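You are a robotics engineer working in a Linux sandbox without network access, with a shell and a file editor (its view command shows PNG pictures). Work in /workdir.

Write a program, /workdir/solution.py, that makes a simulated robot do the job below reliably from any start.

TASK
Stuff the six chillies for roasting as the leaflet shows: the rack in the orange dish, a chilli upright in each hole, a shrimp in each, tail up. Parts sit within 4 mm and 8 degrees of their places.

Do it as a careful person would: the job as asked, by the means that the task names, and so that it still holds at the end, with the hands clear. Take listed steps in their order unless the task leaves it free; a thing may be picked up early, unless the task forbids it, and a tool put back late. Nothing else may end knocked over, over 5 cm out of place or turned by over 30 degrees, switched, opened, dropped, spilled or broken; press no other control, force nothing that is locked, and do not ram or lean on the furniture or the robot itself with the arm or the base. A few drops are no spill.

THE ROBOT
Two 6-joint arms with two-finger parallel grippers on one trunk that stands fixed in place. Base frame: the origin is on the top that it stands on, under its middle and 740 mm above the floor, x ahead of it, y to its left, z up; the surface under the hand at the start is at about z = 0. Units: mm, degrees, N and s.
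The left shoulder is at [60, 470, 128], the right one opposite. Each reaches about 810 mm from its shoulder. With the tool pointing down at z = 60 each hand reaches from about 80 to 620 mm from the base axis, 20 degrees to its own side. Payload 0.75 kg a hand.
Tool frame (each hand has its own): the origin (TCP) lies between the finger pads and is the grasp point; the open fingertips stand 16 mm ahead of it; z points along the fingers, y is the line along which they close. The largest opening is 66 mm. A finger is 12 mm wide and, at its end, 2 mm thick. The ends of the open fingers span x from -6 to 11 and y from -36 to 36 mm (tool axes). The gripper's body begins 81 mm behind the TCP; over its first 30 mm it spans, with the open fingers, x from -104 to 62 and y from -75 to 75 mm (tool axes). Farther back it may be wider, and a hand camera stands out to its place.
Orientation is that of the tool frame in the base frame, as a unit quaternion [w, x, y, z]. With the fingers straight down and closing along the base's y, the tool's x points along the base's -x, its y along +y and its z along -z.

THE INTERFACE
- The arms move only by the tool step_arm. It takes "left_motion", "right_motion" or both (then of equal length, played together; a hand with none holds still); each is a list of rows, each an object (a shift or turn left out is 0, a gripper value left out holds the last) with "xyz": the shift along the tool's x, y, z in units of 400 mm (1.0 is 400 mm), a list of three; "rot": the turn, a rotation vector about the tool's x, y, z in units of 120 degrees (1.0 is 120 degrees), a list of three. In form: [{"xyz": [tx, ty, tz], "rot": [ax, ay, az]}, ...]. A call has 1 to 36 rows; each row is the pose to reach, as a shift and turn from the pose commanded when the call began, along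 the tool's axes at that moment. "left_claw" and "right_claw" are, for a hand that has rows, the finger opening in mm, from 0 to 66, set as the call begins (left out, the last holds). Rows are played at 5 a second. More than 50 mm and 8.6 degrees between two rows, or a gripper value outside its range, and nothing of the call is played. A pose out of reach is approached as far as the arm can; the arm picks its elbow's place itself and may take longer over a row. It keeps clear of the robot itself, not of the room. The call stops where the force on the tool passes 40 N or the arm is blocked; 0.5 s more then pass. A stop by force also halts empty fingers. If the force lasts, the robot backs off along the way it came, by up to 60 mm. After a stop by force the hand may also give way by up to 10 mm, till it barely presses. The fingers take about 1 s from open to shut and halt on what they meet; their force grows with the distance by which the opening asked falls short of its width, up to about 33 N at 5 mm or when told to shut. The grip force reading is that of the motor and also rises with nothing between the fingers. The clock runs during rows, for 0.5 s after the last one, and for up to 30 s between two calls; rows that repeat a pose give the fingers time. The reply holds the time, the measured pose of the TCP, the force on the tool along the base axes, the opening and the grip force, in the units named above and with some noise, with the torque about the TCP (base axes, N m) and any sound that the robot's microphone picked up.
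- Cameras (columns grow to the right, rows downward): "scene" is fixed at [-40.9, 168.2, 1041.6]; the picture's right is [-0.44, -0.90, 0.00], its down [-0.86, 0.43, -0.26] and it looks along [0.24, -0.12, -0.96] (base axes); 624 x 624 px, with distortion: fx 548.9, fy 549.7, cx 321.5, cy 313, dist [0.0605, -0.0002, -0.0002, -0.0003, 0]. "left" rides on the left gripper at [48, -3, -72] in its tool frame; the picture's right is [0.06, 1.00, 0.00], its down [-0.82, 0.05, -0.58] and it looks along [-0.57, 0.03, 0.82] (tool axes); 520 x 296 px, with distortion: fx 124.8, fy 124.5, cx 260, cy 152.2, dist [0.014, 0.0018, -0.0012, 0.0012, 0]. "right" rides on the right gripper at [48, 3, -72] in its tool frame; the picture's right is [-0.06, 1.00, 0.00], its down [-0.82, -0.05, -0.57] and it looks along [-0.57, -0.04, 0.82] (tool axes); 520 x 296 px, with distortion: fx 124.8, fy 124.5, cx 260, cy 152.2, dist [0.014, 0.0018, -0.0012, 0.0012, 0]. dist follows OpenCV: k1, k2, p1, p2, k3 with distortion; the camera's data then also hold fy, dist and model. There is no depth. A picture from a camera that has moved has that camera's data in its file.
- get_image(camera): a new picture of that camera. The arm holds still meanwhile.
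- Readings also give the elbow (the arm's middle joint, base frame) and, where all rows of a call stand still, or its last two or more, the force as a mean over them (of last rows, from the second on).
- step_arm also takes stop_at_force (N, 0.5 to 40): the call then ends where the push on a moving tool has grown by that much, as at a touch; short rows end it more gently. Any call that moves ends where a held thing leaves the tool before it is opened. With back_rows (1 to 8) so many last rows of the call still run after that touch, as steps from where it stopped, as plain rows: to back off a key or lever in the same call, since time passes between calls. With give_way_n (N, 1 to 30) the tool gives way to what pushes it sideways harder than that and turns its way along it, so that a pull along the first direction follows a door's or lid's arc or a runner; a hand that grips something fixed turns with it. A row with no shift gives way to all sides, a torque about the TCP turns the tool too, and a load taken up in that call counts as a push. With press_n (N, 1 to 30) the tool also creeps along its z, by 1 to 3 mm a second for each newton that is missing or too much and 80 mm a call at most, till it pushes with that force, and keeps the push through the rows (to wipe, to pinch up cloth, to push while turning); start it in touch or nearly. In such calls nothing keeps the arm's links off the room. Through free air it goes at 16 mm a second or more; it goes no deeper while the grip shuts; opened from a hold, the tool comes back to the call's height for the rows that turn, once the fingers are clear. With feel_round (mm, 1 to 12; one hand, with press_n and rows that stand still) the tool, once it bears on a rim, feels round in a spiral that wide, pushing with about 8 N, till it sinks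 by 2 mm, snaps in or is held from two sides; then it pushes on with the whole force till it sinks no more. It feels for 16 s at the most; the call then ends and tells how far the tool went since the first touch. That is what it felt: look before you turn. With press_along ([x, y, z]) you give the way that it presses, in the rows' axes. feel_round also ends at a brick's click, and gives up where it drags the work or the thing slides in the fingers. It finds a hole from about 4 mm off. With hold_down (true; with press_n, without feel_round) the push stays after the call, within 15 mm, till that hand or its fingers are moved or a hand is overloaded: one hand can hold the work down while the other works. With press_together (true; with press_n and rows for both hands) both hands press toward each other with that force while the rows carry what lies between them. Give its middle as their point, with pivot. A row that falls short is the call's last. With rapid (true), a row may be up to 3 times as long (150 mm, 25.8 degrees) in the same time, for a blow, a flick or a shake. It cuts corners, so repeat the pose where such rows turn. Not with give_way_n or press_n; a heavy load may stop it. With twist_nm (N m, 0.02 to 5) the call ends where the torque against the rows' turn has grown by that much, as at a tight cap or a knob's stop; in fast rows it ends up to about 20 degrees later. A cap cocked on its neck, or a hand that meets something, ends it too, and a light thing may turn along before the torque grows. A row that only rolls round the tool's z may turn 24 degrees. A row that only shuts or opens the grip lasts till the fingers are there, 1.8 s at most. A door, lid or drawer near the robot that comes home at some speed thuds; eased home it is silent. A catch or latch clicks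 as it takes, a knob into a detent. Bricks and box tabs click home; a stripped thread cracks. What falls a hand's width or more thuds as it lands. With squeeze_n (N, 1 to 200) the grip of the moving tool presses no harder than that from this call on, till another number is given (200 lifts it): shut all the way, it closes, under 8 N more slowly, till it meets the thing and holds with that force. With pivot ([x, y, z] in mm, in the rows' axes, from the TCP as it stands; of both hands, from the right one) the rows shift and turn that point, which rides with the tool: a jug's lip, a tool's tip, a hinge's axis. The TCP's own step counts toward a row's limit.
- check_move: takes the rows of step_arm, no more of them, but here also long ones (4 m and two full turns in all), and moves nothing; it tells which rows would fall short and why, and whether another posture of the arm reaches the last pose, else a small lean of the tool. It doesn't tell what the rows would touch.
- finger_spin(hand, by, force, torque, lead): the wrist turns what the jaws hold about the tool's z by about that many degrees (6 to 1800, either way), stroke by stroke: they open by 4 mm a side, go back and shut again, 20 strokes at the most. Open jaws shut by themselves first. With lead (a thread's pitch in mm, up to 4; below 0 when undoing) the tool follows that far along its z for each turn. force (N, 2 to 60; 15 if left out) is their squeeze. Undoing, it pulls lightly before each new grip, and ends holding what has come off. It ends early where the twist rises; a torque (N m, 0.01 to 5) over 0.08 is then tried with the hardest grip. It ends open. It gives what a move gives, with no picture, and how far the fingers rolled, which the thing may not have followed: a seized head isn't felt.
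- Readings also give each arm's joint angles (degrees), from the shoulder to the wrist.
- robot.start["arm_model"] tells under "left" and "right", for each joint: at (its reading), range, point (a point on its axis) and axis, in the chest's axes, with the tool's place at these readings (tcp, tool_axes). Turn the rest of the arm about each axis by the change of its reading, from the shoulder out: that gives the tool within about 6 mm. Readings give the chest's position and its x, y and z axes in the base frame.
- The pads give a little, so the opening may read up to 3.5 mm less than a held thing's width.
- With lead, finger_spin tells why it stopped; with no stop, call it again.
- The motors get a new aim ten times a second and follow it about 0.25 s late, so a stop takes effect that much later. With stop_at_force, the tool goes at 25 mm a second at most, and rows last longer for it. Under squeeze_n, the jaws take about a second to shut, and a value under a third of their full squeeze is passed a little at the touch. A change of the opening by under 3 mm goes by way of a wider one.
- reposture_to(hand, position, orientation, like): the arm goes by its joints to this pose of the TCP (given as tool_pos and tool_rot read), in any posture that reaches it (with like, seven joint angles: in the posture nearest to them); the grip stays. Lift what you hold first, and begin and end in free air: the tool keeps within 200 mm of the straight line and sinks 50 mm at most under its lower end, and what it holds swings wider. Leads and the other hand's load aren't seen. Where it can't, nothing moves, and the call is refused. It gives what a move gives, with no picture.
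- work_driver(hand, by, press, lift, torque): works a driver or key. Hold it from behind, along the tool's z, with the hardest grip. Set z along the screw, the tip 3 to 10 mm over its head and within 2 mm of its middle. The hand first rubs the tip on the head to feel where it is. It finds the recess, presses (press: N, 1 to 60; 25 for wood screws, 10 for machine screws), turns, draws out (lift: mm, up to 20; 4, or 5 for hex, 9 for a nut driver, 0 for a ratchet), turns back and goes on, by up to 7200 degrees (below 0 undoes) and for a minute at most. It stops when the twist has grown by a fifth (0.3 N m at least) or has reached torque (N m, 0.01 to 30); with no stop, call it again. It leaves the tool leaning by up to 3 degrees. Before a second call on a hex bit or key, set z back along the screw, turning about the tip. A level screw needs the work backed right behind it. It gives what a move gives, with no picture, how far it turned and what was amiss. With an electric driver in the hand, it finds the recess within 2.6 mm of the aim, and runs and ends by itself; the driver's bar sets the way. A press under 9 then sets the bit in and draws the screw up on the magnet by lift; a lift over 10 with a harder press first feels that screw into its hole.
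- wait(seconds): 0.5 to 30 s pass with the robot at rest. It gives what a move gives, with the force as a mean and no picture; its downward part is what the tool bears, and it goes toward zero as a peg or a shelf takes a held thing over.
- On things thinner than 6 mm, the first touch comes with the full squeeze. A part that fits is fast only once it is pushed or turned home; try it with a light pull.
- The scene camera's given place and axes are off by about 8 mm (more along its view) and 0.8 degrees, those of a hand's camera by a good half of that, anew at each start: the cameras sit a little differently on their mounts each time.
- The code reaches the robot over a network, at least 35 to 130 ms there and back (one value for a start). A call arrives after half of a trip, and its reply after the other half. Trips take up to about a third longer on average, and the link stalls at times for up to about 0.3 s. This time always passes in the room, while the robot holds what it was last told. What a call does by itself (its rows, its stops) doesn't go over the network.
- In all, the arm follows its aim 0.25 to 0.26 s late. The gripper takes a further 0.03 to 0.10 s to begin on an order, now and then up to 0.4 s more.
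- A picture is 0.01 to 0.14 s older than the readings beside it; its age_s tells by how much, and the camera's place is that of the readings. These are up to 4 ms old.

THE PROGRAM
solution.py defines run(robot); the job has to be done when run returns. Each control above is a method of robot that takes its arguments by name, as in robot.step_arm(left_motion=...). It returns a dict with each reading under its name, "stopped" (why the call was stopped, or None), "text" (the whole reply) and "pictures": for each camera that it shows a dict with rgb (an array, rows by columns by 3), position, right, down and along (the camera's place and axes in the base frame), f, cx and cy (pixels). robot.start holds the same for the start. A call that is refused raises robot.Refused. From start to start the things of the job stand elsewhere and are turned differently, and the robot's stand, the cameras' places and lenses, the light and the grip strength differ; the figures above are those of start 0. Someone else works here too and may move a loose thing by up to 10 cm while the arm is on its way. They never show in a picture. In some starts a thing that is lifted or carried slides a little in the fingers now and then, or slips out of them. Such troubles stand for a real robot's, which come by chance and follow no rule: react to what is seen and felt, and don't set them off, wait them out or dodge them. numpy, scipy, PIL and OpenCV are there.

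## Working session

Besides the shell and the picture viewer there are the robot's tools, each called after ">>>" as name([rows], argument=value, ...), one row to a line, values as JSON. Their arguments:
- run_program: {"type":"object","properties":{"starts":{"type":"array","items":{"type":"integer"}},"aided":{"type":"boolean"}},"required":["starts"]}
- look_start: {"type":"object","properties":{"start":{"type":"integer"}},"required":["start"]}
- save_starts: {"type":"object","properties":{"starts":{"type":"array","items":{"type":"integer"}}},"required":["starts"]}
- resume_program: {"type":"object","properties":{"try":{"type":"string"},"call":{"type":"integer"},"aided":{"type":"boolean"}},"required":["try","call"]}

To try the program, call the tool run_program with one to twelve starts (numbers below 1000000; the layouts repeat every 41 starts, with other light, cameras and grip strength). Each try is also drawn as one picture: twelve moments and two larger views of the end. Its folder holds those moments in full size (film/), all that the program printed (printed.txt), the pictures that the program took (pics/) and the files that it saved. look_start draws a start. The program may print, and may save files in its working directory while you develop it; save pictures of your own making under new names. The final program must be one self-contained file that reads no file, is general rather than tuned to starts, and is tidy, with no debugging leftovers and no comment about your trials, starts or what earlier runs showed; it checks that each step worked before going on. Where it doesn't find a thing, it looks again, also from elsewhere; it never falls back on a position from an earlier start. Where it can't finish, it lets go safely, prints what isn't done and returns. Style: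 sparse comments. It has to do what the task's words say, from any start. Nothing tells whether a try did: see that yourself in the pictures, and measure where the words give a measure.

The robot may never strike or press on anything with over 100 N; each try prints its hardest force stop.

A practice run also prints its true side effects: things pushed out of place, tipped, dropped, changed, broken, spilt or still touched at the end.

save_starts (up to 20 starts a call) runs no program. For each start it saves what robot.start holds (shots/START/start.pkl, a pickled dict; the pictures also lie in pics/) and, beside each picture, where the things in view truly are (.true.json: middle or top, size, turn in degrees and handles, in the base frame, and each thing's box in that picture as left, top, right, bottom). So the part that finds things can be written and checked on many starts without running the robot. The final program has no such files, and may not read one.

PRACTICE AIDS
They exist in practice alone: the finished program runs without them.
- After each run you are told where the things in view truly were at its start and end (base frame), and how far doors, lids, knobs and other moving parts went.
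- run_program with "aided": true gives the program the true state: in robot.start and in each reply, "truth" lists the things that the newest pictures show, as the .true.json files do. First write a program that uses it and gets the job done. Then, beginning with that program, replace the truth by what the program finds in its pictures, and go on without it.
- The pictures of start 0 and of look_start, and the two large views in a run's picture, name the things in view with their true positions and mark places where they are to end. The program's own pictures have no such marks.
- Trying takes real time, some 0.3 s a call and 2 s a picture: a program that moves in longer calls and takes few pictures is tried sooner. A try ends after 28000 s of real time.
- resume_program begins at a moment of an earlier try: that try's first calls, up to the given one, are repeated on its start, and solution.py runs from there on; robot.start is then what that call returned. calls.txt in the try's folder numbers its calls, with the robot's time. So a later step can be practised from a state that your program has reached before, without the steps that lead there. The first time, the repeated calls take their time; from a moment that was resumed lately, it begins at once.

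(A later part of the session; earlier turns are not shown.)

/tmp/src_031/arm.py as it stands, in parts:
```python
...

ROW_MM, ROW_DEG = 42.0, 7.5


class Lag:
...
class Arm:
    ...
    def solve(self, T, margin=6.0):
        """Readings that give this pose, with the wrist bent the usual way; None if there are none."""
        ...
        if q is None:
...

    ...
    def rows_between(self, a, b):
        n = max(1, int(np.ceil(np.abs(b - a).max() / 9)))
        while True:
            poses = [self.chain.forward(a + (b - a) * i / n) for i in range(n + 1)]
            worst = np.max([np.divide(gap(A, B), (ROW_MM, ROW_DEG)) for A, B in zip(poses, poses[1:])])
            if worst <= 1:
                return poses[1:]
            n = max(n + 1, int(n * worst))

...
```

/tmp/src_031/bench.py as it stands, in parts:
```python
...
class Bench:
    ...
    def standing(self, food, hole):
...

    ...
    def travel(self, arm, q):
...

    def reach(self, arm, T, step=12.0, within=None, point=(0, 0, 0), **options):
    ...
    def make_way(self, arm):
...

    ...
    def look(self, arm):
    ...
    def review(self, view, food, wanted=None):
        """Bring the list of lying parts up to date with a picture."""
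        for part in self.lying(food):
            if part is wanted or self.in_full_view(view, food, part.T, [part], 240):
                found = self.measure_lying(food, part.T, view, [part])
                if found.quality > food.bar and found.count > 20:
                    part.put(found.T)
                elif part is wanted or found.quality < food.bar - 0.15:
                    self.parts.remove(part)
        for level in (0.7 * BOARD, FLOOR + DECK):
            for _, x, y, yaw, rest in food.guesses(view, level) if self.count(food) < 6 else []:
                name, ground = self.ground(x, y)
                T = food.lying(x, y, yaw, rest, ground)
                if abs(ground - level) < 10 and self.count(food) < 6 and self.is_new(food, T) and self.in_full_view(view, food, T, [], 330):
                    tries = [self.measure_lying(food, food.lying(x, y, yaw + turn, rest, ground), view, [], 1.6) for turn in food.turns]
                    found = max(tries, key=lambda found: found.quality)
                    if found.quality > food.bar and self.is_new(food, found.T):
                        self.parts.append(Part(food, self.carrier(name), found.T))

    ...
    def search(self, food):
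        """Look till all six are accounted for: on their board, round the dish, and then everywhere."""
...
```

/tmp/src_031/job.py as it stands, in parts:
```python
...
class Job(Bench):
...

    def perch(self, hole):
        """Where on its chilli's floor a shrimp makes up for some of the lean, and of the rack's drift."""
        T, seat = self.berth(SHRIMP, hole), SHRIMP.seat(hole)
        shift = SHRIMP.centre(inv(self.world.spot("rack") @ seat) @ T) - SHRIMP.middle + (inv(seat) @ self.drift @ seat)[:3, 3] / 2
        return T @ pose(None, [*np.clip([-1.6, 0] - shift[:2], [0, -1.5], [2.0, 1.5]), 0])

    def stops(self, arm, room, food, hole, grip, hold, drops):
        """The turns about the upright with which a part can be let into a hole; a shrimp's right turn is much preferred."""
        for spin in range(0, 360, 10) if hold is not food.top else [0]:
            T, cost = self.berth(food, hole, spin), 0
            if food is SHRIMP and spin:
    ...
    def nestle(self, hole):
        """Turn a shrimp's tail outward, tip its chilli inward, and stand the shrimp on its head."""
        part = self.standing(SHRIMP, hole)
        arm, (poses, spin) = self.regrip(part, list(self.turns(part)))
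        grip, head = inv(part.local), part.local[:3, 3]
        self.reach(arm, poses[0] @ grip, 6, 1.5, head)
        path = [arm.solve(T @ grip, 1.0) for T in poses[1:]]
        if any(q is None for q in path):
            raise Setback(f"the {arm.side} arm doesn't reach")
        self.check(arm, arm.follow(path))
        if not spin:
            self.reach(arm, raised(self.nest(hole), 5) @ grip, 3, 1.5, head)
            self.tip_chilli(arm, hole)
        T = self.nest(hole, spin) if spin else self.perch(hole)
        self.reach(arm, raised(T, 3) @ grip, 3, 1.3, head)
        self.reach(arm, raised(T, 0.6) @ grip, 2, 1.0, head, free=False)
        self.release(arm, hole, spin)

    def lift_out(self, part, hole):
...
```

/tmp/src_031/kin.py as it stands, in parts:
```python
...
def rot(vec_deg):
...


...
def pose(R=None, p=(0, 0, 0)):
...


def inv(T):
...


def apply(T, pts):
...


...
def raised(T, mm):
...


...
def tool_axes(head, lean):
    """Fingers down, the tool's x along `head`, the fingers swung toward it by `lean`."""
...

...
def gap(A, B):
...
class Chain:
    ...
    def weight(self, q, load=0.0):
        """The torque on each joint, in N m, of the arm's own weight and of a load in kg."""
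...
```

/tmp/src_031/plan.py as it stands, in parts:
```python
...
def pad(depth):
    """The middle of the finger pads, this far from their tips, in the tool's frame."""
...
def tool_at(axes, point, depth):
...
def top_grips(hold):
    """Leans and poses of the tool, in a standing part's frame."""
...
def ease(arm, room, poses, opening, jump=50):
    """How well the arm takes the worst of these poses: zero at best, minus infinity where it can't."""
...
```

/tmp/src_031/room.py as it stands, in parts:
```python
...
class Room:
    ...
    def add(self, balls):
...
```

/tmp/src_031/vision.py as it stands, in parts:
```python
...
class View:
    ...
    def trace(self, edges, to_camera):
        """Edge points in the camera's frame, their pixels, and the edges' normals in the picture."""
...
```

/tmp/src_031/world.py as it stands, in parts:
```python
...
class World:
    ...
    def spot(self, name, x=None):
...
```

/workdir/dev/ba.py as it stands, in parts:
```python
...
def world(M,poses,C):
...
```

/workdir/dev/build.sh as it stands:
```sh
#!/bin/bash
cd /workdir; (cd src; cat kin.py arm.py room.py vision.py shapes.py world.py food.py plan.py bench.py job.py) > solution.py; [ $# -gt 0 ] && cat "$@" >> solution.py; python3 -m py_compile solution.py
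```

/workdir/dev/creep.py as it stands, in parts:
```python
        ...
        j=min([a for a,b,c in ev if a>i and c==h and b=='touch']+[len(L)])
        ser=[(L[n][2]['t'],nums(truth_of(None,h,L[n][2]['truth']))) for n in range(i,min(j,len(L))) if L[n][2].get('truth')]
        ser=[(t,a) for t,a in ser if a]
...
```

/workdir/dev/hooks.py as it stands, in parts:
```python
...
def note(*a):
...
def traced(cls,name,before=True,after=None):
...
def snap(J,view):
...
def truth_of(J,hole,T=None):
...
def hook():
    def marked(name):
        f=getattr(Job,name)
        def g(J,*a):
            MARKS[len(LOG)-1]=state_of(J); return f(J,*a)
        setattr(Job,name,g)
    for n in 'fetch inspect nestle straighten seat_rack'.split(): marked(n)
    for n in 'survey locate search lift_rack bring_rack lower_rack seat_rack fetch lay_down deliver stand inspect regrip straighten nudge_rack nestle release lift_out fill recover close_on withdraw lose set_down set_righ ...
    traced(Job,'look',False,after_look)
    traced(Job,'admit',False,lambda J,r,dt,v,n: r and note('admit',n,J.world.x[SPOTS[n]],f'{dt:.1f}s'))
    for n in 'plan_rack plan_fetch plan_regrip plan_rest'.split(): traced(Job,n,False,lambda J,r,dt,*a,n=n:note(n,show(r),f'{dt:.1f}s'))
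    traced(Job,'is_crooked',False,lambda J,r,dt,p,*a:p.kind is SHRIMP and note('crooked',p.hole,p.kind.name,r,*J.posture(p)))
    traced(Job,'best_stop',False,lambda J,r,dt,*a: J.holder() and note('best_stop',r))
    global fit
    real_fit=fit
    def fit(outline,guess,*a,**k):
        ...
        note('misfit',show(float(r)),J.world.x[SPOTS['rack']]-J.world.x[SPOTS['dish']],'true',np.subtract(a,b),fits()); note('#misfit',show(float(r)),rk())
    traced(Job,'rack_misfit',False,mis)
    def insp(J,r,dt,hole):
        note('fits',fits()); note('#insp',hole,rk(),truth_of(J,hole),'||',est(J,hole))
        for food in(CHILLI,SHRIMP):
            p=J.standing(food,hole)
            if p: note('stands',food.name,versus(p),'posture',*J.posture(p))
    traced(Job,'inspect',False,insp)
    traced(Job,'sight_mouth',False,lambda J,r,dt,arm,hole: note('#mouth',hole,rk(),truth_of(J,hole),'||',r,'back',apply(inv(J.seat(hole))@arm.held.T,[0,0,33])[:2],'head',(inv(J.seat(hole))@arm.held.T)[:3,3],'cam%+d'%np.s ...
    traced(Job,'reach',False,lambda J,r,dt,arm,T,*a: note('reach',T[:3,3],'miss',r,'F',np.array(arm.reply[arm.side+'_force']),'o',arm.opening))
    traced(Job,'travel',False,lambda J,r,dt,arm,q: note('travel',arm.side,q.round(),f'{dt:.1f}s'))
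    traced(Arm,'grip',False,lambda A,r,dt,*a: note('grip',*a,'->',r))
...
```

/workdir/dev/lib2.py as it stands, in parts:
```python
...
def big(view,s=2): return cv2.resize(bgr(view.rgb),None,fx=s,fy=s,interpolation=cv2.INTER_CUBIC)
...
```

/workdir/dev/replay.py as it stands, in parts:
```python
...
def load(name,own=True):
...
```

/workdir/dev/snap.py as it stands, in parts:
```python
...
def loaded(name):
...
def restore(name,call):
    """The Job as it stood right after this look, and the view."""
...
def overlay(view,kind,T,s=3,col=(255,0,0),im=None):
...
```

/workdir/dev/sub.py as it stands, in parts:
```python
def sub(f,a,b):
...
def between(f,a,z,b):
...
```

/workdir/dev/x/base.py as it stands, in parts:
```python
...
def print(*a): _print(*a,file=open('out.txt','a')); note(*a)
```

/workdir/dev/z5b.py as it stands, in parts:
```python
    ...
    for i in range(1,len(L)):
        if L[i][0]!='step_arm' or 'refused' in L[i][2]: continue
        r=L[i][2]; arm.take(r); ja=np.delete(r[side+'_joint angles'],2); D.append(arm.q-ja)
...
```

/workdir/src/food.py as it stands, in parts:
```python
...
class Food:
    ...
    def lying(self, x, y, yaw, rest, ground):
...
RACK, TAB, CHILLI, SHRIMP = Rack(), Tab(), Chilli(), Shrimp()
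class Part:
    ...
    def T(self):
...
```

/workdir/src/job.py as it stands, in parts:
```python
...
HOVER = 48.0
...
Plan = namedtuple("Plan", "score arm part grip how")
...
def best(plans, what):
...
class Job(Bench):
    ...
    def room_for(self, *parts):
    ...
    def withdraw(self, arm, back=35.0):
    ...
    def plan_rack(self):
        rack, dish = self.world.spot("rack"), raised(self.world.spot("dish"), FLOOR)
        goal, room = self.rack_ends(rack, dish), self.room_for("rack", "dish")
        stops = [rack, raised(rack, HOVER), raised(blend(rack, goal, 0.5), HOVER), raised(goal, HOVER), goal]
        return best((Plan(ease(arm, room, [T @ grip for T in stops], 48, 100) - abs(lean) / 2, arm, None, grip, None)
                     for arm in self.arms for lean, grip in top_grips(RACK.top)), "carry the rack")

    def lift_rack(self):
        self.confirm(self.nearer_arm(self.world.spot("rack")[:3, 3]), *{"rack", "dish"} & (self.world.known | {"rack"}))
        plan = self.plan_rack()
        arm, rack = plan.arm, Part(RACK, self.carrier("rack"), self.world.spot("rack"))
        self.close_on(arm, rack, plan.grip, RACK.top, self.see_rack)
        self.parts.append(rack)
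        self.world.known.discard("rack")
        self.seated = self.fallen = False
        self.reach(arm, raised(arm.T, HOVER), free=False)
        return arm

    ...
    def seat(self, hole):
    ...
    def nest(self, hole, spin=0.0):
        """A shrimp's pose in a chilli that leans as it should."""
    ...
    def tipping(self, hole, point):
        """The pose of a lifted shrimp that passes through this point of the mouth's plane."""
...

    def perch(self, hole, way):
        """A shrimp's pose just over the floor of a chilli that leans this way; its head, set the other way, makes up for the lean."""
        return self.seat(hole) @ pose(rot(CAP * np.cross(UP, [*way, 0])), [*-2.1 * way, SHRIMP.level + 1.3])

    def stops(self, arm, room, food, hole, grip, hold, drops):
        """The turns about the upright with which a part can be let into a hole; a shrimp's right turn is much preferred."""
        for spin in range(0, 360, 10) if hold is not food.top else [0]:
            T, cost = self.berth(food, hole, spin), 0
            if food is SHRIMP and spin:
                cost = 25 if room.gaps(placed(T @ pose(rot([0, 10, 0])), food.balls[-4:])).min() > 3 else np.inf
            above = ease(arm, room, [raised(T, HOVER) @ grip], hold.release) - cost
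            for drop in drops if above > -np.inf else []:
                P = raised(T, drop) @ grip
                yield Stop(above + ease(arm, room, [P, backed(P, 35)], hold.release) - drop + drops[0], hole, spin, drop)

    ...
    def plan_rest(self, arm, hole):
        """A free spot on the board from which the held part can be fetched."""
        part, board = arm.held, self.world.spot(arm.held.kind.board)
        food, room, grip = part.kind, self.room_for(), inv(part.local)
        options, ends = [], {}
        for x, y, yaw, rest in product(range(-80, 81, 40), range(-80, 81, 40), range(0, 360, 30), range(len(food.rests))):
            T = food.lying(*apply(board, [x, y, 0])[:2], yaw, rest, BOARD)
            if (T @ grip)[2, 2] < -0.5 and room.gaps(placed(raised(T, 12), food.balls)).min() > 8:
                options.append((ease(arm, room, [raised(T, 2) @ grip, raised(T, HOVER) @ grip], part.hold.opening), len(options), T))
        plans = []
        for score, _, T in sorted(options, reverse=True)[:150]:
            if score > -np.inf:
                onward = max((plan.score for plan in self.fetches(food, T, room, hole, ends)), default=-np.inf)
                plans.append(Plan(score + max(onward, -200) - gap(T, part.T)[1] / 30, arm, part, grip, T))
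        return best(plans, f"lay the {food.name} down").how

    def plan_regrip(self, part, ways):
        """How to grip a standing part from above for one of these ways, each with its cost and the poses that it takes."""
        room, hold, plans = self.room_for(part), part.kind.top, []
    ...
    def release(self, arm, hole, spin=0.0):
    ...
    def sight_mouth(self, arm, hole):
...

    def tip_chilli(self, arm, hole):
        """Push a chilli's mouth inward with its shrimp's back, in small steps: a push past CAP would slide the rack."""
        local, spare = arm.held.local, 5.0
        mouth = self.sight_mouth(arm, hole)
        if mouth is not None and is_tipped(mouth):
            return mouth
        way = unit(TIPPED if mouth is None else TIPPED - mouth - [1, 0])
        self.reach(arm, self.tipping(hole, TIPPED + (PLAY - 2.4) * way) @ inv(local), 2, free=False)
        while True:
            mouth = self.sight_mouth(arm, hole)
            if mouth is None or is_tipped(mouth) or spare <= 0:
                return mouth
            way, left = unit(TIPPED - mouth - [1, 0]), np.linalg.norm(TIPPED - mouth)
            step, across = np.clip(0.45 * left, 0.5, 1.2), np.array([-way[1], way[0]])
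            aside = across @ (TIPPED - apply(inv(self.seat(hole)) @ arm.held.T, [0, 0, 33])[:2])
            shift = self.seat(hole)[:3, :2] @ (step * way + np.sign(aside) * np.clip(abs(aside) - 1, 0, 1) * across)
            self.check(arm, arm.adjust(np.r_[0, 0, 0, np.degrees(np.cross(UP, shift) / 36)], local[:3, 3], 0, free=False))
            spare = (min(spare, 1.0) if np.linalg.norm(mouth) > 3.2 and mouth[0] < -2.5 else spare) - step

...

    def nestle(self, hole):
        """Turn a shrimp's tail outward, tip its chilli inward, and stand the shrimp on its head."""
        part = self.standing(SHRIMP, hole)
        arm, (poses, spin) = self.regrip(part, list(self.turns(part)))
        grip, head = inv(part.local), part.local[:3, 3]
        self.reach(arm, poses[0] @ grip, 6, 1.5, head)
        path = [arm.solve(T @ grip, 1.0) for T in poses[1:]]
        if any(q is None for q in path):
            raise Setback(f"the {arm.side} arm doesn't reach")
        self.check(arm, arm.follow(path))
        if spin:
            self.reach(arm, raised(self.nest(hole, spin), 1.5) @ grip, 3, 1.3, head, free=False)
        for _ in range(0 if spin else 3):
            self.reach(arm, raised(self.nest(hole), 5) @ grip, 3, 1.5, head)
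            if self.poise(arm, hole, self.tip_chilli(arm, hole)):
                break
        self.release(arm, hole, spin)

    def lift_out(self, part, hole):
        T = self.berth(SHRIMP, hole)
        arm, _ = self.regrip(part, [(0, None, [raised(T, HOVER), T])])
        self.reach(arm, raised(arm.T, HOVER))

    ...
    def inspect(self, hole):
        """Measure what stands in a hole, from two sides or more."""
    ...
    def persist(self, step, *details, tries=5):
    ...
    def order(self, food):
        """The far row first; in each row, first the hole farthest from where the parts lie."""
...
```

```bash
cd /workdir; export OMP_NUM_THREADS=1; sed -i "s/if L\[n\]\[2\].get('truth')\]/if L[n][2].get('truth') and 't' in L[n][2]]/" dev/creep.py; python3 dev/creep.py stand 031_4 031_10 032_16 032_19 032_21 | sort -k3,3 -k6,6; echo; python3 dev/creep.py empty 032_16 032_19 032_21; echo;  python3 dev/creep.py top 032_16 032_19 032_21
```

```text
031_10 h0 C3 S3 sp0 o-0 s1 z71: 2@85 3@87 2@89 1@124 FELL@128
032_19 h5 C3 S3 sp-1 o-1 s-0 z71: 4@34 3@35 2@51 1@80 FELL@113
032_21 h3 C3 S2 sp0 o-4 s4 z71: 2@189 1@246 FELL@289
031_4 h4 C3 S3 sp2 o0 s-1 z71: 2@75 end@108 S1 o1 s-1 z70
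031_4 h3 C3 S3 sp1 o1 s1 z71: 2@93 3@128 2@240 FELL@249
032_16 h3 C3 S3 sp3 o1 s1 z71: 2@110 1@121 FELL@197
031_10 h0 C4 S4 sp-1 o-0 s1 z71: 3@39 2@90 FELL@128
031_10 h4 C4 S4 sp1 o-0 s-0 z71: 3@104 4@116 FELL@123
031_4 h2 C4 S4 sp0 o-0 s0 z71: 3@73 2@88 FELL@92
032_19 h4 C4 S4 sp2 o-1 s-2 z71: 3@108 2@158 FELL@209
032_21 h0 C4 S4 sp0 o-1 s-2 z71: FELL@86
032_21 h2 C4 S3 sp0 o-1 s-1 z71: 3@31 2@42 FELL@96
032_19 h3 C4 S4 sp1 o-2 s2 z71: 3@115 2@179 1@323 2@324 1@328 FELL@333
032_19 h4 C4 S4 sp-1 o-2 s-2 z71: 3@172 FELL@240
032_21 h4 C4 S4 sp1 o-2 s5 z71: 3@76 2@188 FELL@306
032_21 h1 C4 S4 sp0 o-3 s3 z71: 3@155 4@214 3@219 FELL@288
032_16 h1 C4 S4 sp-1 o0 s-0 z71: 3@29 2@38 FELL@42
032_16 h3 C4 S4 sp1 o0 s-1 z71: 3@80 2@88 1@208 FELL@246
032_21 h4 C4 S3 sp0 o1 s-0 z71: 3@107 4@108 3@113 2@166 FELL@168
031_10 h2 C5 S5 sp0 o-0 s-3 z72: 4@78 3@94 2@130 1@183 FELL@217
032_16 h2 C5 S5 sp0 o-1 s1 z72: 4@83 3@137 2@297 1@306 FELL@308
032_19 h0 C5 S5 sp1 o-1 s0 z72: 4@172 3@235 2@265 FELL@280
032_21 h0 C5 S5 sp-1 o-1 s2 z72: 6@39 5@41 4@161 3@184 2@194 FELL@203
032_21 h3 C5 S5 sp-1 o-1 s-3 z71: 4@51 end@103 S4 o1 s-3 z71
032_21 h5 C5 S5 sp1 o-1 s1 z71: 4@36 3@131 2@230 FELL@232
032_21 h5 C5 S5 sp1 o-1 s3 z71: 4@55 3@67 2@77 FELL@83
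031_4 h0 C5 S5 sp-2 o-2 s0 z72: 4@133 FELL@215
031_4 h1 C5 S5 sp-1 o-2 s1 z72: 4@211 3@229 FELL@230
032_16 h5 C5 S5 sp0 o-2 s-4 z71: 4@50 end@85 S4 o-0 s-5 z71
032_19 h1 C5 S5 sp0 o-2 s0 z72: 4@202 3@248 2@367 1@414 end@472 S1 o2 s0 z70
032_21 h0 C5 S5 sp0 o-2 s1 z72: 4@43 3@152 2@210 FELL@245
032_19 h2 C5 S5 sp0 o-3 s-0 z71: 4@81 3@164 2@362 FELL@364
032_19 h5 C5 S5 sp1 o-3 s-0 z72: 4@51 3@125 2@211 1@256 FELL@291
032_21 h2 C5 S5 sp0 o-3 s-1 z71: 4@61 3@101 2@183 1@263 FELL@359
031_4 h0 C6 S5 sp-1 o-1 s-1 z72: 5@75 6@82 5@191 4@384 3@430 FELL@433
032_21 h3 C6 S6 sp1 o-1 s2 z72: 5@95 6@215 5@273 4@285 3@404 2@415 1@428 FELL@429
032_21 h5 C6 S6 sp1 o-1 s-0 z72: end@254 S6 o-2 s1 z72
031_10 h3 C6 S6 sp0 o-2 s1 z72: 7@90 6@91 7@212 6@214 7@215 6@216 end@776 S6 o-4 s-0 z72
031_10 h5 C6 S6 sp-1 o-2 s-1 z72: end@380 S6 o-2 s-2 z72
031_4 h1 C6 S6 sp0 o-2 s-1 z72: 5@83 4@158 3@165 FELL@277
031_4 h3 C6 S6 sp1 o-2 s1 z72: end@75 S6 o-4 s1 z72
032_16 h1 C6 S6 sp0 o-2 s1 z72: 5@466 4@503 3@509 end@514 S3 o1 s2 z71
032_16 h4 C6 S6 sp2 o-2 s-1 z72: 5@150 4@154 3@202 FELL@247
032_19 h0 C6 S6 sp-1 o-2 s0 z72: 5@130 4@142 3@210 2@322 1@461 FELL@462
032_19 h2 C6 S6 sp0 o-2 s0 z72: end@134 S6 o-2 s0 z72
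032_19 h4 C6 S6 sp2 o-2 s-1 z72: 5@98 4@256 3@293 end@361 S3 o1 s-2 z71
032_19 h5 C6 S5 sp1 o-2 s1 z72: 5@82 end@186 S5 o-2 s2 z72
032_16 h0 C6 S6 sp0 o-3 s-0 z72: 5@131 end@248 S5 o2 s-3 z71
032_16 h0 C6 S6 sp0 o-3 s-0 z72: end@507 S6 o-3 s1 z72
032_16 h0 C6 S6 sp1 o-3 s-0 z72: 7@214 end@326 S6 o-4 s-0 z72
032_16 h2 C6 S6 sp-1 o-3 s1 z72: 5@176 end@282 S5 o-3 s2 z71
032_16 h5 C6 S6 sp3 o-3 s3 z72: end@207 S6 o-4 s3 z72
031_10 h1 C6 S6 sp10 o-4 s-4 z72: end@92 S6 o-4 s-4 z72

032_16 h2 C1: 0@156 end@341 S1 o-2 s1 z123
032_16 h1 C0: end@253 S2 o-1 s2 z124
032_16 h0 C0: end@171 S5 o0 s3 z125
032_16 h5 C2: end@487 S2 o-28 s16 z123
032_16 h4 C3: end@317 S2 o-36 s13 z122
032_16 h3 C5: end@183 S5 o-34 s12 z122
032_19 h2 C0: 1@35 end@404 S0 o-2 s0 z121
032_19 h1 C1: 0@39 1@41 0@126 end@323 S1 o-1 s1 z124
032_19 h0 C4: 5@82 end@177 S4 o-2 s2 z123
032_19 h5 C4: 5@470 end@561 S7 o-5 s-2 z123
032_19 h4 C2: end@382 S1 o-31 s12 z128
032_19 h3 C5: end@244 S4 o-31 s12 z123
032_21 h2 C5: end@226
032_21 h1 C4: end@186
032_21 h0 C1: end@144
032_21 h5 C0: end@103
032_21 h4 C0: end@65

032_16 h0 C0 S14 sp7 o2 s-7 z71: 1@164 end@435 S14 o2 s-8 z70
032_16 h1 C1 S13 sp-2 o4 s-3 z69: end@666 S15 o4 s-3 z68
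032_16 h2 C0 S11 sp2 o2 s-5 z71: 1@290 0@432 end@511 S10 o4 s-4 z68
032_16 h4 C1 S10 sp2 o5 s-0 z67: 0@70 1@213 0@361 1@374 0@407 end@532 S13 o4 s-0 z66
032_16 h5 C1 S2 sp-1 o3 s-3 z70: 0@60 1@277 end@394 S9 o5 s-2 z67
032_19 h1 C1 S14 sp3 o-0 s-6 z72: end@692 S14 o3 s-8 z69
032_19 h2 C0 S11 sp-2 o3 s-5 z71: end@468 S9 o5 s-5 z69
032_19 h3 C0 S6 sp3 o6 s1 z68: 1@76 end@500 S9 o6 s1 z68
032_19 h1 C0 S10 sp0 o6 s-1 z67: 1@182 end@322 S11 o6 s-1 z67
032_21 h0 C5 S18 sp11 o-2 s-10 z72: 4@291 end@430 S18 o-1 s-11 z71
032_21 h1 C1 S14 sp2 o2 s-5 z71: 2@119 1@606 end@745 S14 o3 s-7 z69
032_21 h2 C3 S16 sp-7 o-1 s-5 z73: 2@284 end@507 S13 o3 s-5 z71
032_21 h5 C4 S9 sp2 o3 s-4 z69: end@83 S9 o3 s-4 z69
```

```bash
cd /workdir; sed -n '/^ 13[0-9] /,/^ 155 /p' runs/032_start20/trace.txt | cut -c1-230 | head -48; grep -n 'review chilli' runs/032_start20/trace.txt | head -8 | cut -c1-260
```

```text
 130   244s    look left [314.8   8.1 127. ] ra[-5.6  0.2  0.7] DOUBT chilli board 0.0s
 130   244s    held True [320.8   7.4  93.7] err [-0.2  0.4 -1.3] tilt 5.8/3 yaw -13/-32.0 n45,q0.89,1mm,1d n64,q0.64,4mm,2d
 131   245s    reach [314.    8.3 121.3] miss [ 0.  -0.8 -0.2] F [-0.7  0.   0.3] o 32.8
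 132   247s    reach [314.    8.3  90.3] miss [ 0.6 -0.9 -0.1] F [ 0.3 -0.9  1.2] o 32.8
 135   250s    reach [314.    8.3  76.3] miss [ 0.1 -0.3  0.3] F [-0.6  2.1  0.7] o 32.8
 135   250s    release left 1 350
 136   252s     grip 43 -> 42.9
 136   252s     withdraw left
 137   253s   inspect 1
 137   253s    confirm left rack
 138   255s    grip 66 -> 66.1
 139   260s    travel left [ 50.  24.  77.  29.  65. -67.] 0.0s
 140   260s    look left [322.9  14.9 144.5] ra[-3.5  1.2 -0.6] sh[-5.3  0.1 -0.3] DOUBT chilli board 0.0s
 141   264s    travel left [ 69.  24.  77. -22.  64.  67.] 0.0s
 142   264s    look left [313.    6.4 145.1] ra[-5.   0.8 -0.5] sh[-5.3  0.2 -0.3] DOUBT chilli board 0.0s
 142   264s  fits n92,q0.84,2mm,5d n92,q0.85,1mm,1d n92,q0.85,1mm,1d
 142   264s  #insp 1 R-6,0,0  C t0 z40 || C[-0.1  1.1]
 142   264s  stands chilli [317.1   8.1  40. ] err [-4.9  1.1 -0. ] tilt 1.1/0 yaw -3/-32.0 posture [-0.1  1.1 -0. ] [ 0.3  0.  -0. ]
 142   264s fill chilli 0
 142   264s  fetch chilli 0
 142   264s   search chilli
 142   264s   plan_fetch Plan(-0,left,<chilli None [260.6 336.8  22.3]>) 1.2s
 142   264s   close_on left <chilli None [260.6 336.8  22.3]> @[-9.1  0.  63.5] _ _
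 143   268s    travel left [ 56.   2. 126. -22.  77. 144.] 0.0s
 144   268s    look left [255.6 321.2  83.9] ch[-7.1  0.8  0.3]  0.0s
 144   268s    review chilli 5 [262.7 344.5  21. ] err [-8.3  0.5  0. ] tilt 80.9/81 yaw -105/-171.0 n66,q0.55,1mm,1d n66,q0.57,4mm,1d n59,q0.23,3mm,11d 0.3s
 144   268s    SETBACK in close_on a chilli isn't where it was
 144   268s   SETBACK in fetch a chilli isn't where it was
 144   268s  SETBACK in fill a chilli isn't where it was
 144   268s recover
 144   268s  withdraw left 35
 145   271s fill chilli 0
 145   271s  fetch chilli 0
 145   271s   search chilli
 146   274s    travel left [ 44. -17. 126.   4.  69.  45.] 0.0s
 147   274s    look left [243.  287.4 138.1] ch[-7.2  0.9  0.2] ra[-5.4  0.5 -0.3]  0.0s
 147   274s    review chilli 6 n61,q0.95,3mm,2d n66,q0.72,2mm,4d n48,q0.51,16mm,21d 0.3s
 147   274s   plan_fetch Plan(-0,left,<chilli None [261.6 337.3  22.3]>) 1.1s
 147   274s   close_on left <chilli None [261.6 337.3  22.3]> @[-9.1  0.  63.5] _ _
 148   279s    travel left [ 56.   2. 126. -22.  77. 144.] 0.0s
 149   279s    look left [257.2 319.8  82.1] ch[-7.2  0.9  0.2]  0.0s
 149   279s    review chilli 5 [263.5 345.   21. ] err [-7.5  1.  -0. ] tilt 80.8/81 yaw -104/-171.0 n66,q0.57,5mm,4d n66,q0.58,2mm,2d n59,q0.20,3mm,10d 0.3s
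 149   279s    SETBACK in close_on a chilli isn't where it was
 149   279s   SETBACK in fetch a chilli isn't where it was
 149   279s  SETBACK in fill a chilli isn't where it was
 149   279s recover
 149   279s  withdraw left 35
 150   281s fill chilli 0
44:  36    69s  review chilli 6 n74,q0.87,2mm,2d n61,q0.48,19mm,23d n61,q0.94,5mm,3d n62,q0.53,16mm,17d n61,q0.93,7mm,2d n60,q0.51,10mm,17d n65,q0.70,4mm,5d n47,q0.56,15mm,20d n61,q0.70,7mm,4d n61,q0.42,9mm,12d n32,q0.80,19mm,0d n40,q0.49,9mm,8d 0.5s
127: 100   191s    review chilli 6 [177.1 242.   21.2] err [-5.9  4.   0.2] tilt 81.3/81 yaw -102/-168.0 n60,q0.87,6mm,1d n62,q0.90,3mm,1d n57,q0.51,2mm,0d 0.1s
165: 122   230s    review chilli 6 [191.3 358.7  21.5] err [-5.7  5.7  0.5] tilt 80.9/81 yaw -87/-154.0 n62,q0.90,4mm,3d n40,q0.84,4mm,2d 0.1s
203: 144   268s    review chilli 5 [262.7 344.5  21. ] err [-8.3  0.5  0. ] tilt 80.9/81 yaw -105/-171.0 n66,q0.55,1mm,1d n66,q0.57,4mm,1d n59,q0.23,3mm,11d 0.3s
214: 147   274s    review chilli 6 n61,q0.95,3mm,2d n66,q0.72,2mm,4d n48,q0.51,16mm,21d 0.3s
219: 149   279s    review chilli 5 [263.5 345.   21. ] err [-7.5  1.  -0. ] tilt 80.8/81 yaw -104/-171.0 n66,q0.57,5mm,4d n66,q0.58,2mm,2d n59,q0.20,3mm,10d 0.3s
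230: 152   285s    review chilli 6 n61,q0.94,0mm,0d n65,q0.74,15mm,14d n48,q0.44,14mm,17d 0.3s
235: 154   290s    review chilli 5 [263.3 345.   21. ] err [-7.7  1.  -0. ] tilt 81.0/81 yaw -104/-171.0 n66,q0.54,5mm,4d n66,q0.58,2mm,2d n59,q0.23,7mm,13d n49,q0.48,6mm,3d n70,q0.53,17mm,17d 0.3s
```

```bash
cd /workdir; sed -n '/^  5[0-9] /,/^  6[2-3] /p' runs/032_start19/trace.txt | cut -c1-200 | head -24; cat dev/snap.py | head -40
```

```text
  50    96s    look left [446.9  18.2  88.3] di[-2.9  0.9  0.4] ra[-3.   2.4  0.7]  0.0s
  51    97s    grip 48 -> 48.1
  52    98s    reach [448.9  22.4  65.5] miss [ 0.1 -1.5 -0.8] F [ 3.9 -4.5 -0.5] o 48.1
  55   102s    reach [448.9  22.4  45.5] miss [ 1.1 -1.1  1.1] F [-3.4  3.8  0.1] o 48.1
  56   104s    grip 0 200 -> 28.8
  57   106s   reach [450.3  20.4  94.5] miss [ 1.6  1.  -2.5] F [-4.7  2.6 -3.3] o 28.7
  57   106s  bring_rack left
  58   106s   look left [452.   21.5  91.9] di[-2.9  0.8  0.4]  0.0s
  58   106s   held True [452.3  17.7  80.8] err [-1.7  1.7  0.8] tilt 0.8/0 yaw -88/-89.0 n95,q0.89,2mm,0d n95,q0.89,2mm,0d
  59   108s    STOPPED stopped in row 5 (left hand): the arm was blocked; the commanded pose is now the measured one
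  59   108s    SETBACK in travel the left arm was stopped: stopped in row 5 (left hand): the arm was blocked; the commanded pose is now the measured one
  59   108s   SETBACK in bring_rack the left arm was stopped: stopped in row 5 (left hand): the arm was blocked; the commanded pose is now the measured one
  59   108s  SETBACK in seat_rack the left arm was stopped: stopped in row 5 (left hand): the arm was blocked; the commanded pose is now the measured one
  59   108s recover
  59   108s  withdraw left 0
  60   109s seat_rack 2.50
  60   109s  bring_rack left
  61   109s   look left [389.6  26.9  69.2]  0.0s
  61   109s   held True [389.8  23.5  58.7] err [-1.2  1.5  0.7] tilt 1.4/0 yaw -89/-90.0 n91,q0.86,4mm,5d n92,q0.80,3mm,6d
  62   111s   travel left [ 63.  26.  78.   2.  70. 141.] 0.0s
import os; os.environ['PARTS']='kin arm room vision shapes world food plan bench job'
exec(open('/workdir/dev/lib2.py').read()); cv2.setNumThreads(1)
from pics import picfiles,rundir
from functools import lru_cache
@lru_cache(4)
def loaded(name):
    d=rundir(name); return pickle.load(open(d+'/log.pkl','rb')),pickle.load(open(d+'/snaps.pkl','rb')),picfiles(d)
_h=open('/workdir/dev/hooks.py').read(); exec(_h[_h.index('def load_state'):_h.index('def snap(')])
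def restore(name,call):
    """The Job as it stood right after this look, and the view."""
    L,S,F=loaded(name); J=Job(Fake(L[0][2])); load_state(J,S[call])
    return J,view_at(J,name,call)
def view_at(J,name,call):
    L,S,F=loaded(name); side,q,C,shown=S[call]['view']; arm=next(a for a in J.arms if a.side==side)
    keep=arm.q,arm.opening; arm.q,arm.opening=S[call]['arms'][J.arms.index(arm)][:2]
    v=View(arm,dict(L[call][2]['pictures'][side],rgb=cv2.imread(F[call])[...,::-1])); v.C,v.shown=C,shown; arm.q,arm.opening=keep
    J.views[arm]=v
    return v
def overlay(view,kind,T,s=3,col=(255,0,0),im=None):
    im=big(view,s) if im is None else im
    e,_=kind.outline(apply(inv(T),view.C[:3,3])); return dots(im,view.pixels(apply(T,e[:,0])),s,col)
```

```bash
cd /workdir; export OMP_NUM_THREADS=1; cat > /tmp/a.py <<'EOF'
exec(open('/workdir/dev/snap.py').read())
np.set_printoptions(precision=1,suppress=True,linewidth=200)
L,S,F=loaded('032_19')
for i in (56,57,59,60,62):
    k,r=L[i][1],L[i][2]
    print(i,r['left_tool_pos'],r['left_joint angles'],r['left_force'],[ (t['name'][:8],t['centre'],t['tilt']) for t in r['truth'] if 'rack' in t['name'] or 'dish' in t['name']])
print(L[59][2]['text'][:300])
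J,v=restore('032_19',58); arm=J.arms[1]
for row in L[59][1]['left_motion']:
    P=arm.command@pose(rot(np.array(row['rot'])*120),np.array(row['xyz'])*400); print(P[:3,3],arm.chain.solve(P))
print(arm.T[:3,3],J.world.spot('dish')[:3,3])
ims=[]
for c in (144,147):
    J,v=restore('032_20',c); t=[t for t in J.truth if t['name'][0]=='h']
    im=big(v,2)
    for p in J.lying(CHILLI): im=overlay(v,CHILLI,p.T,2,im=im)
    ims.append(im)
cv2.imwrite('/tmp/v.png',np.vstack(ims)[...,::-1])
EOF
python3 /tmp/a.py
```

```text
56 [449.5, 10.7, 44.8] [48.4, 51.1, 0.0, 44.3, 4.0, 75.2, 134.5] [-3.6, 2.0, 0.1] [('roasting', [284.0, 31.0, 13.0], 0), ('chilli r', [453.0, 14.0, 35.0], 0)]
57 [451.6, 12.1, 90.3] [48.2, 51.4, 0.0, 35.1, 3.7, 84.5, 135.7] [-4.7, 2.6, -3.3] [('roasting', [284.0, 31.0, 13.0], 0), ('chilli r', [454.0, 16.0, 80.0], 0)]
59 [384.5, 15.6, 45.3] [53.3, 43.1, 0.0, 58.9, 3.5, 73.3, 137.4] [-0.5, 3.6, -4.3] [('roasting', [234.0, 36.0, 13.0], 0), ('chilli r', [387.0, 20.0, 36.0], 1)]
60 [389.6, 18.0, 67.7] [52.8, 42.9, 0.0, 54.9, 3.1, 78.1, 138.4] [0.8, -0.6, -3.8] [('roasting', [234.0, 36.0, 13.0], 0), ('chilli r', [391.0, 22.0, 58.0], 0)]
62 [285.7, 26.0, 92.6] [62.2, 27.3, 0.0, 77.3, 2.4, 70.4, 140.9] [2.3, -4.4, -3.3] [('roasting', [234.0, 36.0, 13.0], 0), ('chilli r', [287.0, 30.0, 82.0], 1)]
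t: 107.6
left_tool_pos: [384.5, 15.6, 45.3]
left_tool_rot: [-0.033, -0.675, 0.736, -0.038]
left_force: [-0.5, 3.6, -4.3]
left_moment: [-0.08, 0.08, 0.0]
left_opening: 28.4
left_finger_force: 21.6
left_joint angles: [53.3, 43.1, 0.0, 58.9, 3.5, 73.3, 137.4]
left_elbow: [207.5, 270.8, 304.7]
right_too
[427.6   3.8 111.7] [ 50.6  45.1  43.1   3.5  80.6 136.6]
[400.2   0.6 117. ] [ 52.9  40.1  51.2   3.4  77.  137.4]
[371.7   1.1 120.9] [ 55.3  35.1  59.3   3.3  73.4 138.1]
[342.4   5.2 123.2] [ 57.6  30.2  67.4   3.2  69.8 138.8]
[312.8  13.1 124. ] [ 59.9  25.2  75.5   3.1  66.2 139.5]
[283.4  24.5 123.1] [ 62.3  20.2  83.6   3.   62.6 140.3]
[283.4  24.5 123.1] [ 62.3  20.2  83.6   3.   62.6 140.3]
[283.4  24.5 123.1] [ 62.3  20.2  83.6   3.   62.6 140.3]
[452.   21.5  91.9] [281.1  31.8   0. ]
```

View /tmp/v.png

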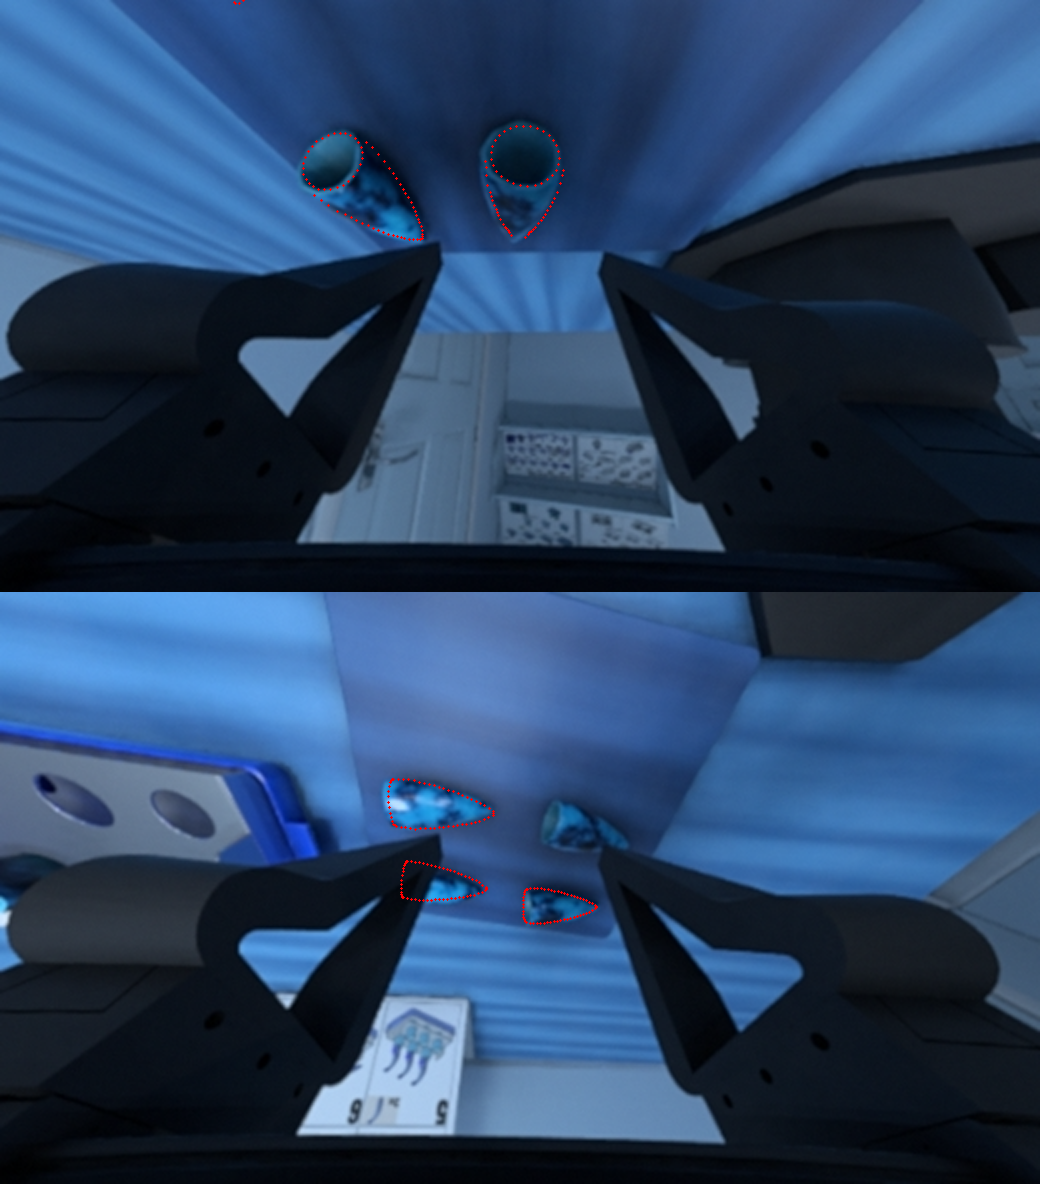

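```bash
cd /workdir; export OMP_NUM_THREADS=1; cat > /tmp/a.py <<'EOF'
exec(open('/workdir/dev/lib2.py').read())
import glob,re
np.set_printoptions(precision=1,suppress=True,linewidth=200)
rows=[]
for d in sorted(glob.glob('/workdir/runs/0[12][0-9]_*')+glob.glob('/workdir/runs/03*')):
    try: L=pickle.load(open(d+'/log.pkl','rb')); tr=open(d+'/trace.txt').read()
    except Exception: continue
    m=re.search(r'^\s*(\d+)\s+\d+s\s+bring_rack (\w+)',tr,re.M)
    if not m: continue
    i,side=int(m[1]),m[2]; r=L[i][2]; q=np.delete(r[side+'_joint angles'],2); c=Chain(side)
    j=next(k for k in range(i+1,i+30) if L[k][0]=='step_arm' and side+'_motion' in L[k][1])
    rk=[t for t in L[j][2].get('truth') or [] if 'dish' in t['name']]; r0=[t for t in r.get('truth') or [] if 'dish' in t['name']]
    rows.append((round(c.weight(q,0.35)[1],2),d[-11:],side,q,np.delete(L[j][2][side+'_joint angles'],2)[1],len(L[j][1][side+'_motion']),bool(L[j][2]['stopped']),np.subtract(rk[0]['centre'],r0[0]['centre'])[:2] if rk and r0 else ''))
for r in sorted(rows,key=lambda r:-abs(r[0]))[:22]: print(*r)
print(len(rows))
EOF
python3 /tmp/a.py
```

```text
11.36 032_start19 left [ 48.2  51.4  35.1   3.7  84.5 135.7] 43.1 8 True [-50.   5.]
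11.32 032_start20 left [ 46.6  50.4  36.8  10.3  83.  139.9] 27.3 7 False [0. 0.]
11.26 027_start11 right [ 51.2  50.7  35.8   3.1  91.1 -23.3] 32.9 8 False [0. 0.]
11.23 /023_start2 right [ 46.6  49.1  39.1   8.9  87.1 -31.5] 35.9 8 False [0. 0.]
11.22 /024_start7 right [ 45.6  52.6  33.6   4.2  93.3 134.4] 27.7 9 False [0. 0.]
11.22 /025_start7 right [ 45.7  52.6  32.6   3.3  94.2 134.4] 27.0 9 False [0. 0.]
11.22 026_start52 right [ 51.   49.8  36.7   4.1  90.6 -23.1] 32.6 7 False [0. 0.]
11.22 /026_start7 right [ 45.8  52.6  34.4   3.3  92.8 134.3] 27.8 9 False [0. 0.]
11.2 023_start52 right [ 51.1  49.2  38.8   3.6  88.8 -22.9] 32.3 8 False [0. 0.]
11.2 024_start52 right [ 50.5  49.2  38.1   5.   89.6 -23.4] 32.3 7 False [0. 0.]
11.18 /029_start4 left [ 50.3  50.1  37.1   2.   88.4 141.1] 26.3 7 False [0. 0.]
11.17 025_start52 right [ 50.7  48.6  38.5   4.2  89.4 -21.9] 34.4 7 False [0. 0.]
11.15 /031_start4 left [ 50.   49.6  39.    2.7  87.1 141.5] 26.2 7 False [0. 0.]
11.13 /027_start4 left [ 50.2  49.1  39.1   1.7  87.1 141.1] 26.3 7 False [0. 0.]
11.09 032_start21 left [ 45.9  47.7  41.8   8.1  84.4 133.8] 24.3 7 False [0. 0.]
11.07 /024_start2 left [ 50.1  49.6  37.8  -1.5  95.3 -44.7] 26.6 7 False [0. 0.]
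11.05 /027_start8 right [ 46.   50.3  36.9  -1.5  94.5 134.5] 22.8 9 False [0. 0.]
11.03 023_start49 right [ 46.5  49.8  38.2  -2.3  93.6 134.6] 22.4 9 False [0. 0.]
10.86 /024_start9 right [ 51.5  45.   45.6   5.4  89.2 -31.9] 24.5 7 False [0. 0.]
10.86 /026_start9 right [ 51.7  45.2  45.8   4.7  89.5 -32.5] 25.1 7 False [0. 0.]
10.86 032_start16 left [ 51.2  44.1  47.8  -1.1  85.6 -30. ] 25.6 7 False [0. 0.]
10.85 /025_start9 right [ 51.6  44.8  46.1   4.6  88.8 -32.5] 24.3 7 False [0. 0.]
39
```

```bash
cd /workdir; cat > /tmp/e2.py <<'EOF'
exec(open('/workdir/dev/sub.py').read())
sub('arm.py','''        n = max(1, int(np.ceil(np.abs(b - a).max() / 9)))
''','''        lift = (a[1] - b[1]) / max(0.7, 3 * (SHOULDER_NM - self.chain.weight(a, self.load)[1]))
        n = max(1, int(np.ceil(max(np.abs(b - a).max() / 9, lift))))
''')
sub('arm.py','ROW_MM, ROW_DEG = 42.0, 7.5\n','ROW_MM, ROW_DEG = 42.0, 7.5\nSHOULDER_NM = 11.5  # near this load the shoulder lifts only slowly\n')
between('job.py','        return best((Plan(ease(arm, room, [T @ grip for T in stops], 48, 100)','    def lift_rack','''        plans = []
        for arm, (lean, grip) in product(self.arms, top_grips(RACK.top)):
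            score = ease(arm, room, [T @ grip for T in stops], 48, 100) - abs(lean) / 2
            if score > -np.inf:
                spare = SHOULDER_NM - arm.chain.weight(arm.solve(rack @ grip), RACK.mass)[1]
                plans.append(Plan(score + 30 * min(spare - 0.6, 0), arm, None, grip, None))
        return best(plans, "carry the rack")

''')
sub('bench.py','if found.quality > food.bar and found.count > 20:','if found.quality > food.bar - 0.14 * (part is wanted and gap(found.T, part.T)[0] < 7) and found.count > 20:')
between('job.py','    def perch(self, hole):' if False else '    def perch(self, hole, way):','    def stops(','''    def perch(self, hole):
        """A shrimp's pose just over its chilli's floor, with its head against the outer wall: from there it can't fall far."""
        return self.seat(hole) @ pose(rot([0, -3, 0]), [3.2, 0, SHRIMP.level + 1.2])

    def wedge(self, hole, axes, mouth, opening):
        """The tool's pose with its fingertips against the outer side of a chilli whose mouth lies this far out."""
        corner = pad(0) - [5.1 * np.sign(axes[0, 0]), 0, 0]
        return self.seat(hole) @ pose(axes, [0.8 * mouth + np.sqrt(16.7 ** 2 - opening ** 2 / 4), 0, 63] - axes @ corner)

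''')
between('job.py','    def tip_chilli(self, arm, hole):','    def nestle(','''    def plan_prod(self, hole):
        room, plans = self.room_for(self.standing(CHILLI, hole), self.standing(SHRIMP, hole)), []
        for arm, lean, (head, sign) in product(self.arms, (10, 15, 20, 25), ((0, -1), (180, 1))):
            axes = tool_axes(head, sign * lean)
            poses = [raised(self.wedge(hole, axes, 7, 24), HOVER), self.wedge(hole, axes, 7, 24), self.wedge(hole, axes, -5, 24)]
            score = ease(arm, room, poses, 30) - abs(lean - 15) / 3 - 4 * (arm in self.parked)
            if score > -np.inf:
                plans.append(Plan(score - np.abs(arm.solve(poses[0]) - arm.q).max() / 30, arm, None, None, axes))
        return best(plans, "tip a chilli")

    def prod(self, hole):
        pass

''')
between('job.py','''        if spin:
            self.reach(arm, raised(self.nest(hole, spin), 1.5)''','    def lift_out(','''        if not spin:
            self.reach(arm, self.tipping(hole, [-6.5, 0]) @ grip, 3, free=False)
        self.reach(arm, (raised(self.nest(hole, spin), 1.5) if spin else self.perch(hole)) @ grip, 3, 1.0, head, free=False)
        self.release(arm, hole, spin)
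        if not spin:
            self.prod(hole)

''')
EOF
python3 /tmp/e2.py; cat > dev/exp_prod.py <<'EOF'

# ---- prod experiment
COUNT=[0]
def plog(J,tag,arm,hole,axes,look=True):
    m=J.sight_mouth(arm,hole) if look else None
    corner=apply(inv(J.seat(hole))@arm.T,pad(0)-[5.1*np.sign(axes[0,0]),0,0])
    T=LOG[-1][2].get('truth')
    note('#prod',tag,hole,rk(),truth_of(J,hole,T),'||',m,'corner',corner,'o',arm.opening,'f',arm.squeeze,'cam%+d'%np.sign(axes[0,0]))
    return m
VARS=[('W',24,14,2),('G',46,0,1),('W',20,12,2),('W',24,14,5),('G',46,0,2),('W',21,12,1),('W',21,12,4)]
def prod(J,hole):
    kind,w,w2,f=VARS[COUNT[0]%len(VARS)]; COUNT[0]+=1; tag=f'{kind}{w}f{f}'
    _,arm,_,_,axes=J.plan_prod(hole)
    J.make_way(arm)
    if kind=='W':
        J.travel(arm,arm.solve(raised(J.wedge(hole,axes,7,w),HOVER),1.0)); J.look(arm)
        arm.grip(w,rows=2)
        T=J.wedge(hole,axes,7,w)
        J.reach(arm,T,10,1.5); plog(J,tag+' down',arm,hole,axes)
        J.reach(arm,J.wedge(hole,axes,-2.5,w),3,free=False); plog(J,tag+' push',arm,hole,axes)
        arm.grip(w2,f,rows=8); plog(J,tag+' shut',arm,hole,axes)
        arm.grip(w2,f,rows=6); plog(J,tag+' wait',arm,hole,axes,False)
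        arm.grip(30); plog(J,tag+' open',arm,hole,axes)
    else:
        def at(m): return J.seat(hole)@tool_at(axes,np.array([0.85*m,0,65.0]),4)
        J.travel(arm,arm.solve(raised(at(0),HOVER),1.0)); J.look(arm)
        arm.grip(w,rows=2)
        J.reach(arm,at(0),10,1.0); plog(J,tag+' down',arm,hole,axes)
        arm.grip(0,f,rows=10); plog(J,tag+' shut',arm,hole,axes)
        J.reach(arm,at(-7.5),2,free=False); plog(J,tag+' push',arm,hole,axes)
        arm.grip(46); plog(J,tag+' open',arm,hole,axes)
    J.withdraw(arm); J.unchecked.add(hole)
Job.prod=prod
traced(Job,'prod')
def work(self):
    self.persist(self.survey, tries=2)
    for food in (CHILLI, SHRIMP): self.persist(self.search, food)
    self.persist(self.seat_rack, 2.5)
    for hole in self.order(CHILLI): self.persist(self.fill, CHILLI, hole)
    self.persist(self.seat_rack, 1.4, tries=2)
    for hole in self.order(SHRIMP): self.persist(self.fill, SHRIMP, hole)
    for turn in range(3):
        for hole in (0,5,2,3,1,4):
            def one():
                if self.standing(SHRIMP,hole) is None: return
                self.inspect(hole); self.nestle(hole); self.inspect(hole)
            if len(LOG)<1080: self.persist(one,tries=1)
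    return []
Job.work=work
EOF
sed -i "s/ tip_chilli poise'/'/" dev/hooks.py; sed -i "s/^    traced(Job,'sight_mouth'/    0 and traced(Job,'sight_mouth'/" dev/hooks.py; dev/build.sh dev/hooks.py dev/exp_prod.py; cat > /tmp/a.py <<'EOF'
exec(open('/workdir/dev/snap.py').read())
for name in ('032_19','032_21','032_16'):
    L,S,F=loaded(name); J,v=restore(name,max(k for k in S if k<1400))
    for a in J.arms: a.held=None
    for h in range(6):
        p=J.plan_prod(h); print(name,h,round(p.score,1),p.arm.side,p.how[0,0].round(2),end=' | ')
    print()
    J,v=restore(name,max(k for k in S if k<48)); p=J.plan_rack(); print(p.score,p.arm.side,p.grip[2,2],p.arm.chain.weight(p.arm.solve(J.world.spot('rack')@p.grip),.35)[1])
EOF
OMP_NUM_THREADS=1 python3 /tmp/a.py
```

```text
032_19 0 -1.5 left 0.97 | 032_19 1 -0.9 left 0.97 | 032_19 2 -2.8 left 0.98 | 032_19 3 -2.3 left -0.97 | 032_19 4 -1.8 left -0.97 | 032_19 5 -2.8 left -0.98 | 
-11.306399245980742 left -0.9396926207859084 10.943546641532691
032_21 0 -1.9 left 0.97 | 032_21 1 -1.9 left 0.97 | 032_21 2 -6.0 right -0.97 | 032_21 3 -1.4 left -0.97 | 032_21 4 -1.4 left -0.97 | 032_21 5 -1.4 left -0.97 | 
-8.299678432116508 left -0.9659258262890683 10.926655947737217
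032_16 0 -1.3 left -0.97 | 032_16 1 -1.6 left -0.97 | 032_16 2 -6.0 right -0.97 | 032_16 3 -0.4 left 0.97 | 032_16 4 -0.5 left 0.97 | 032_16 5 -1.1 left 0.97 | 
0.0 left -1.0 10.896894547967454
```

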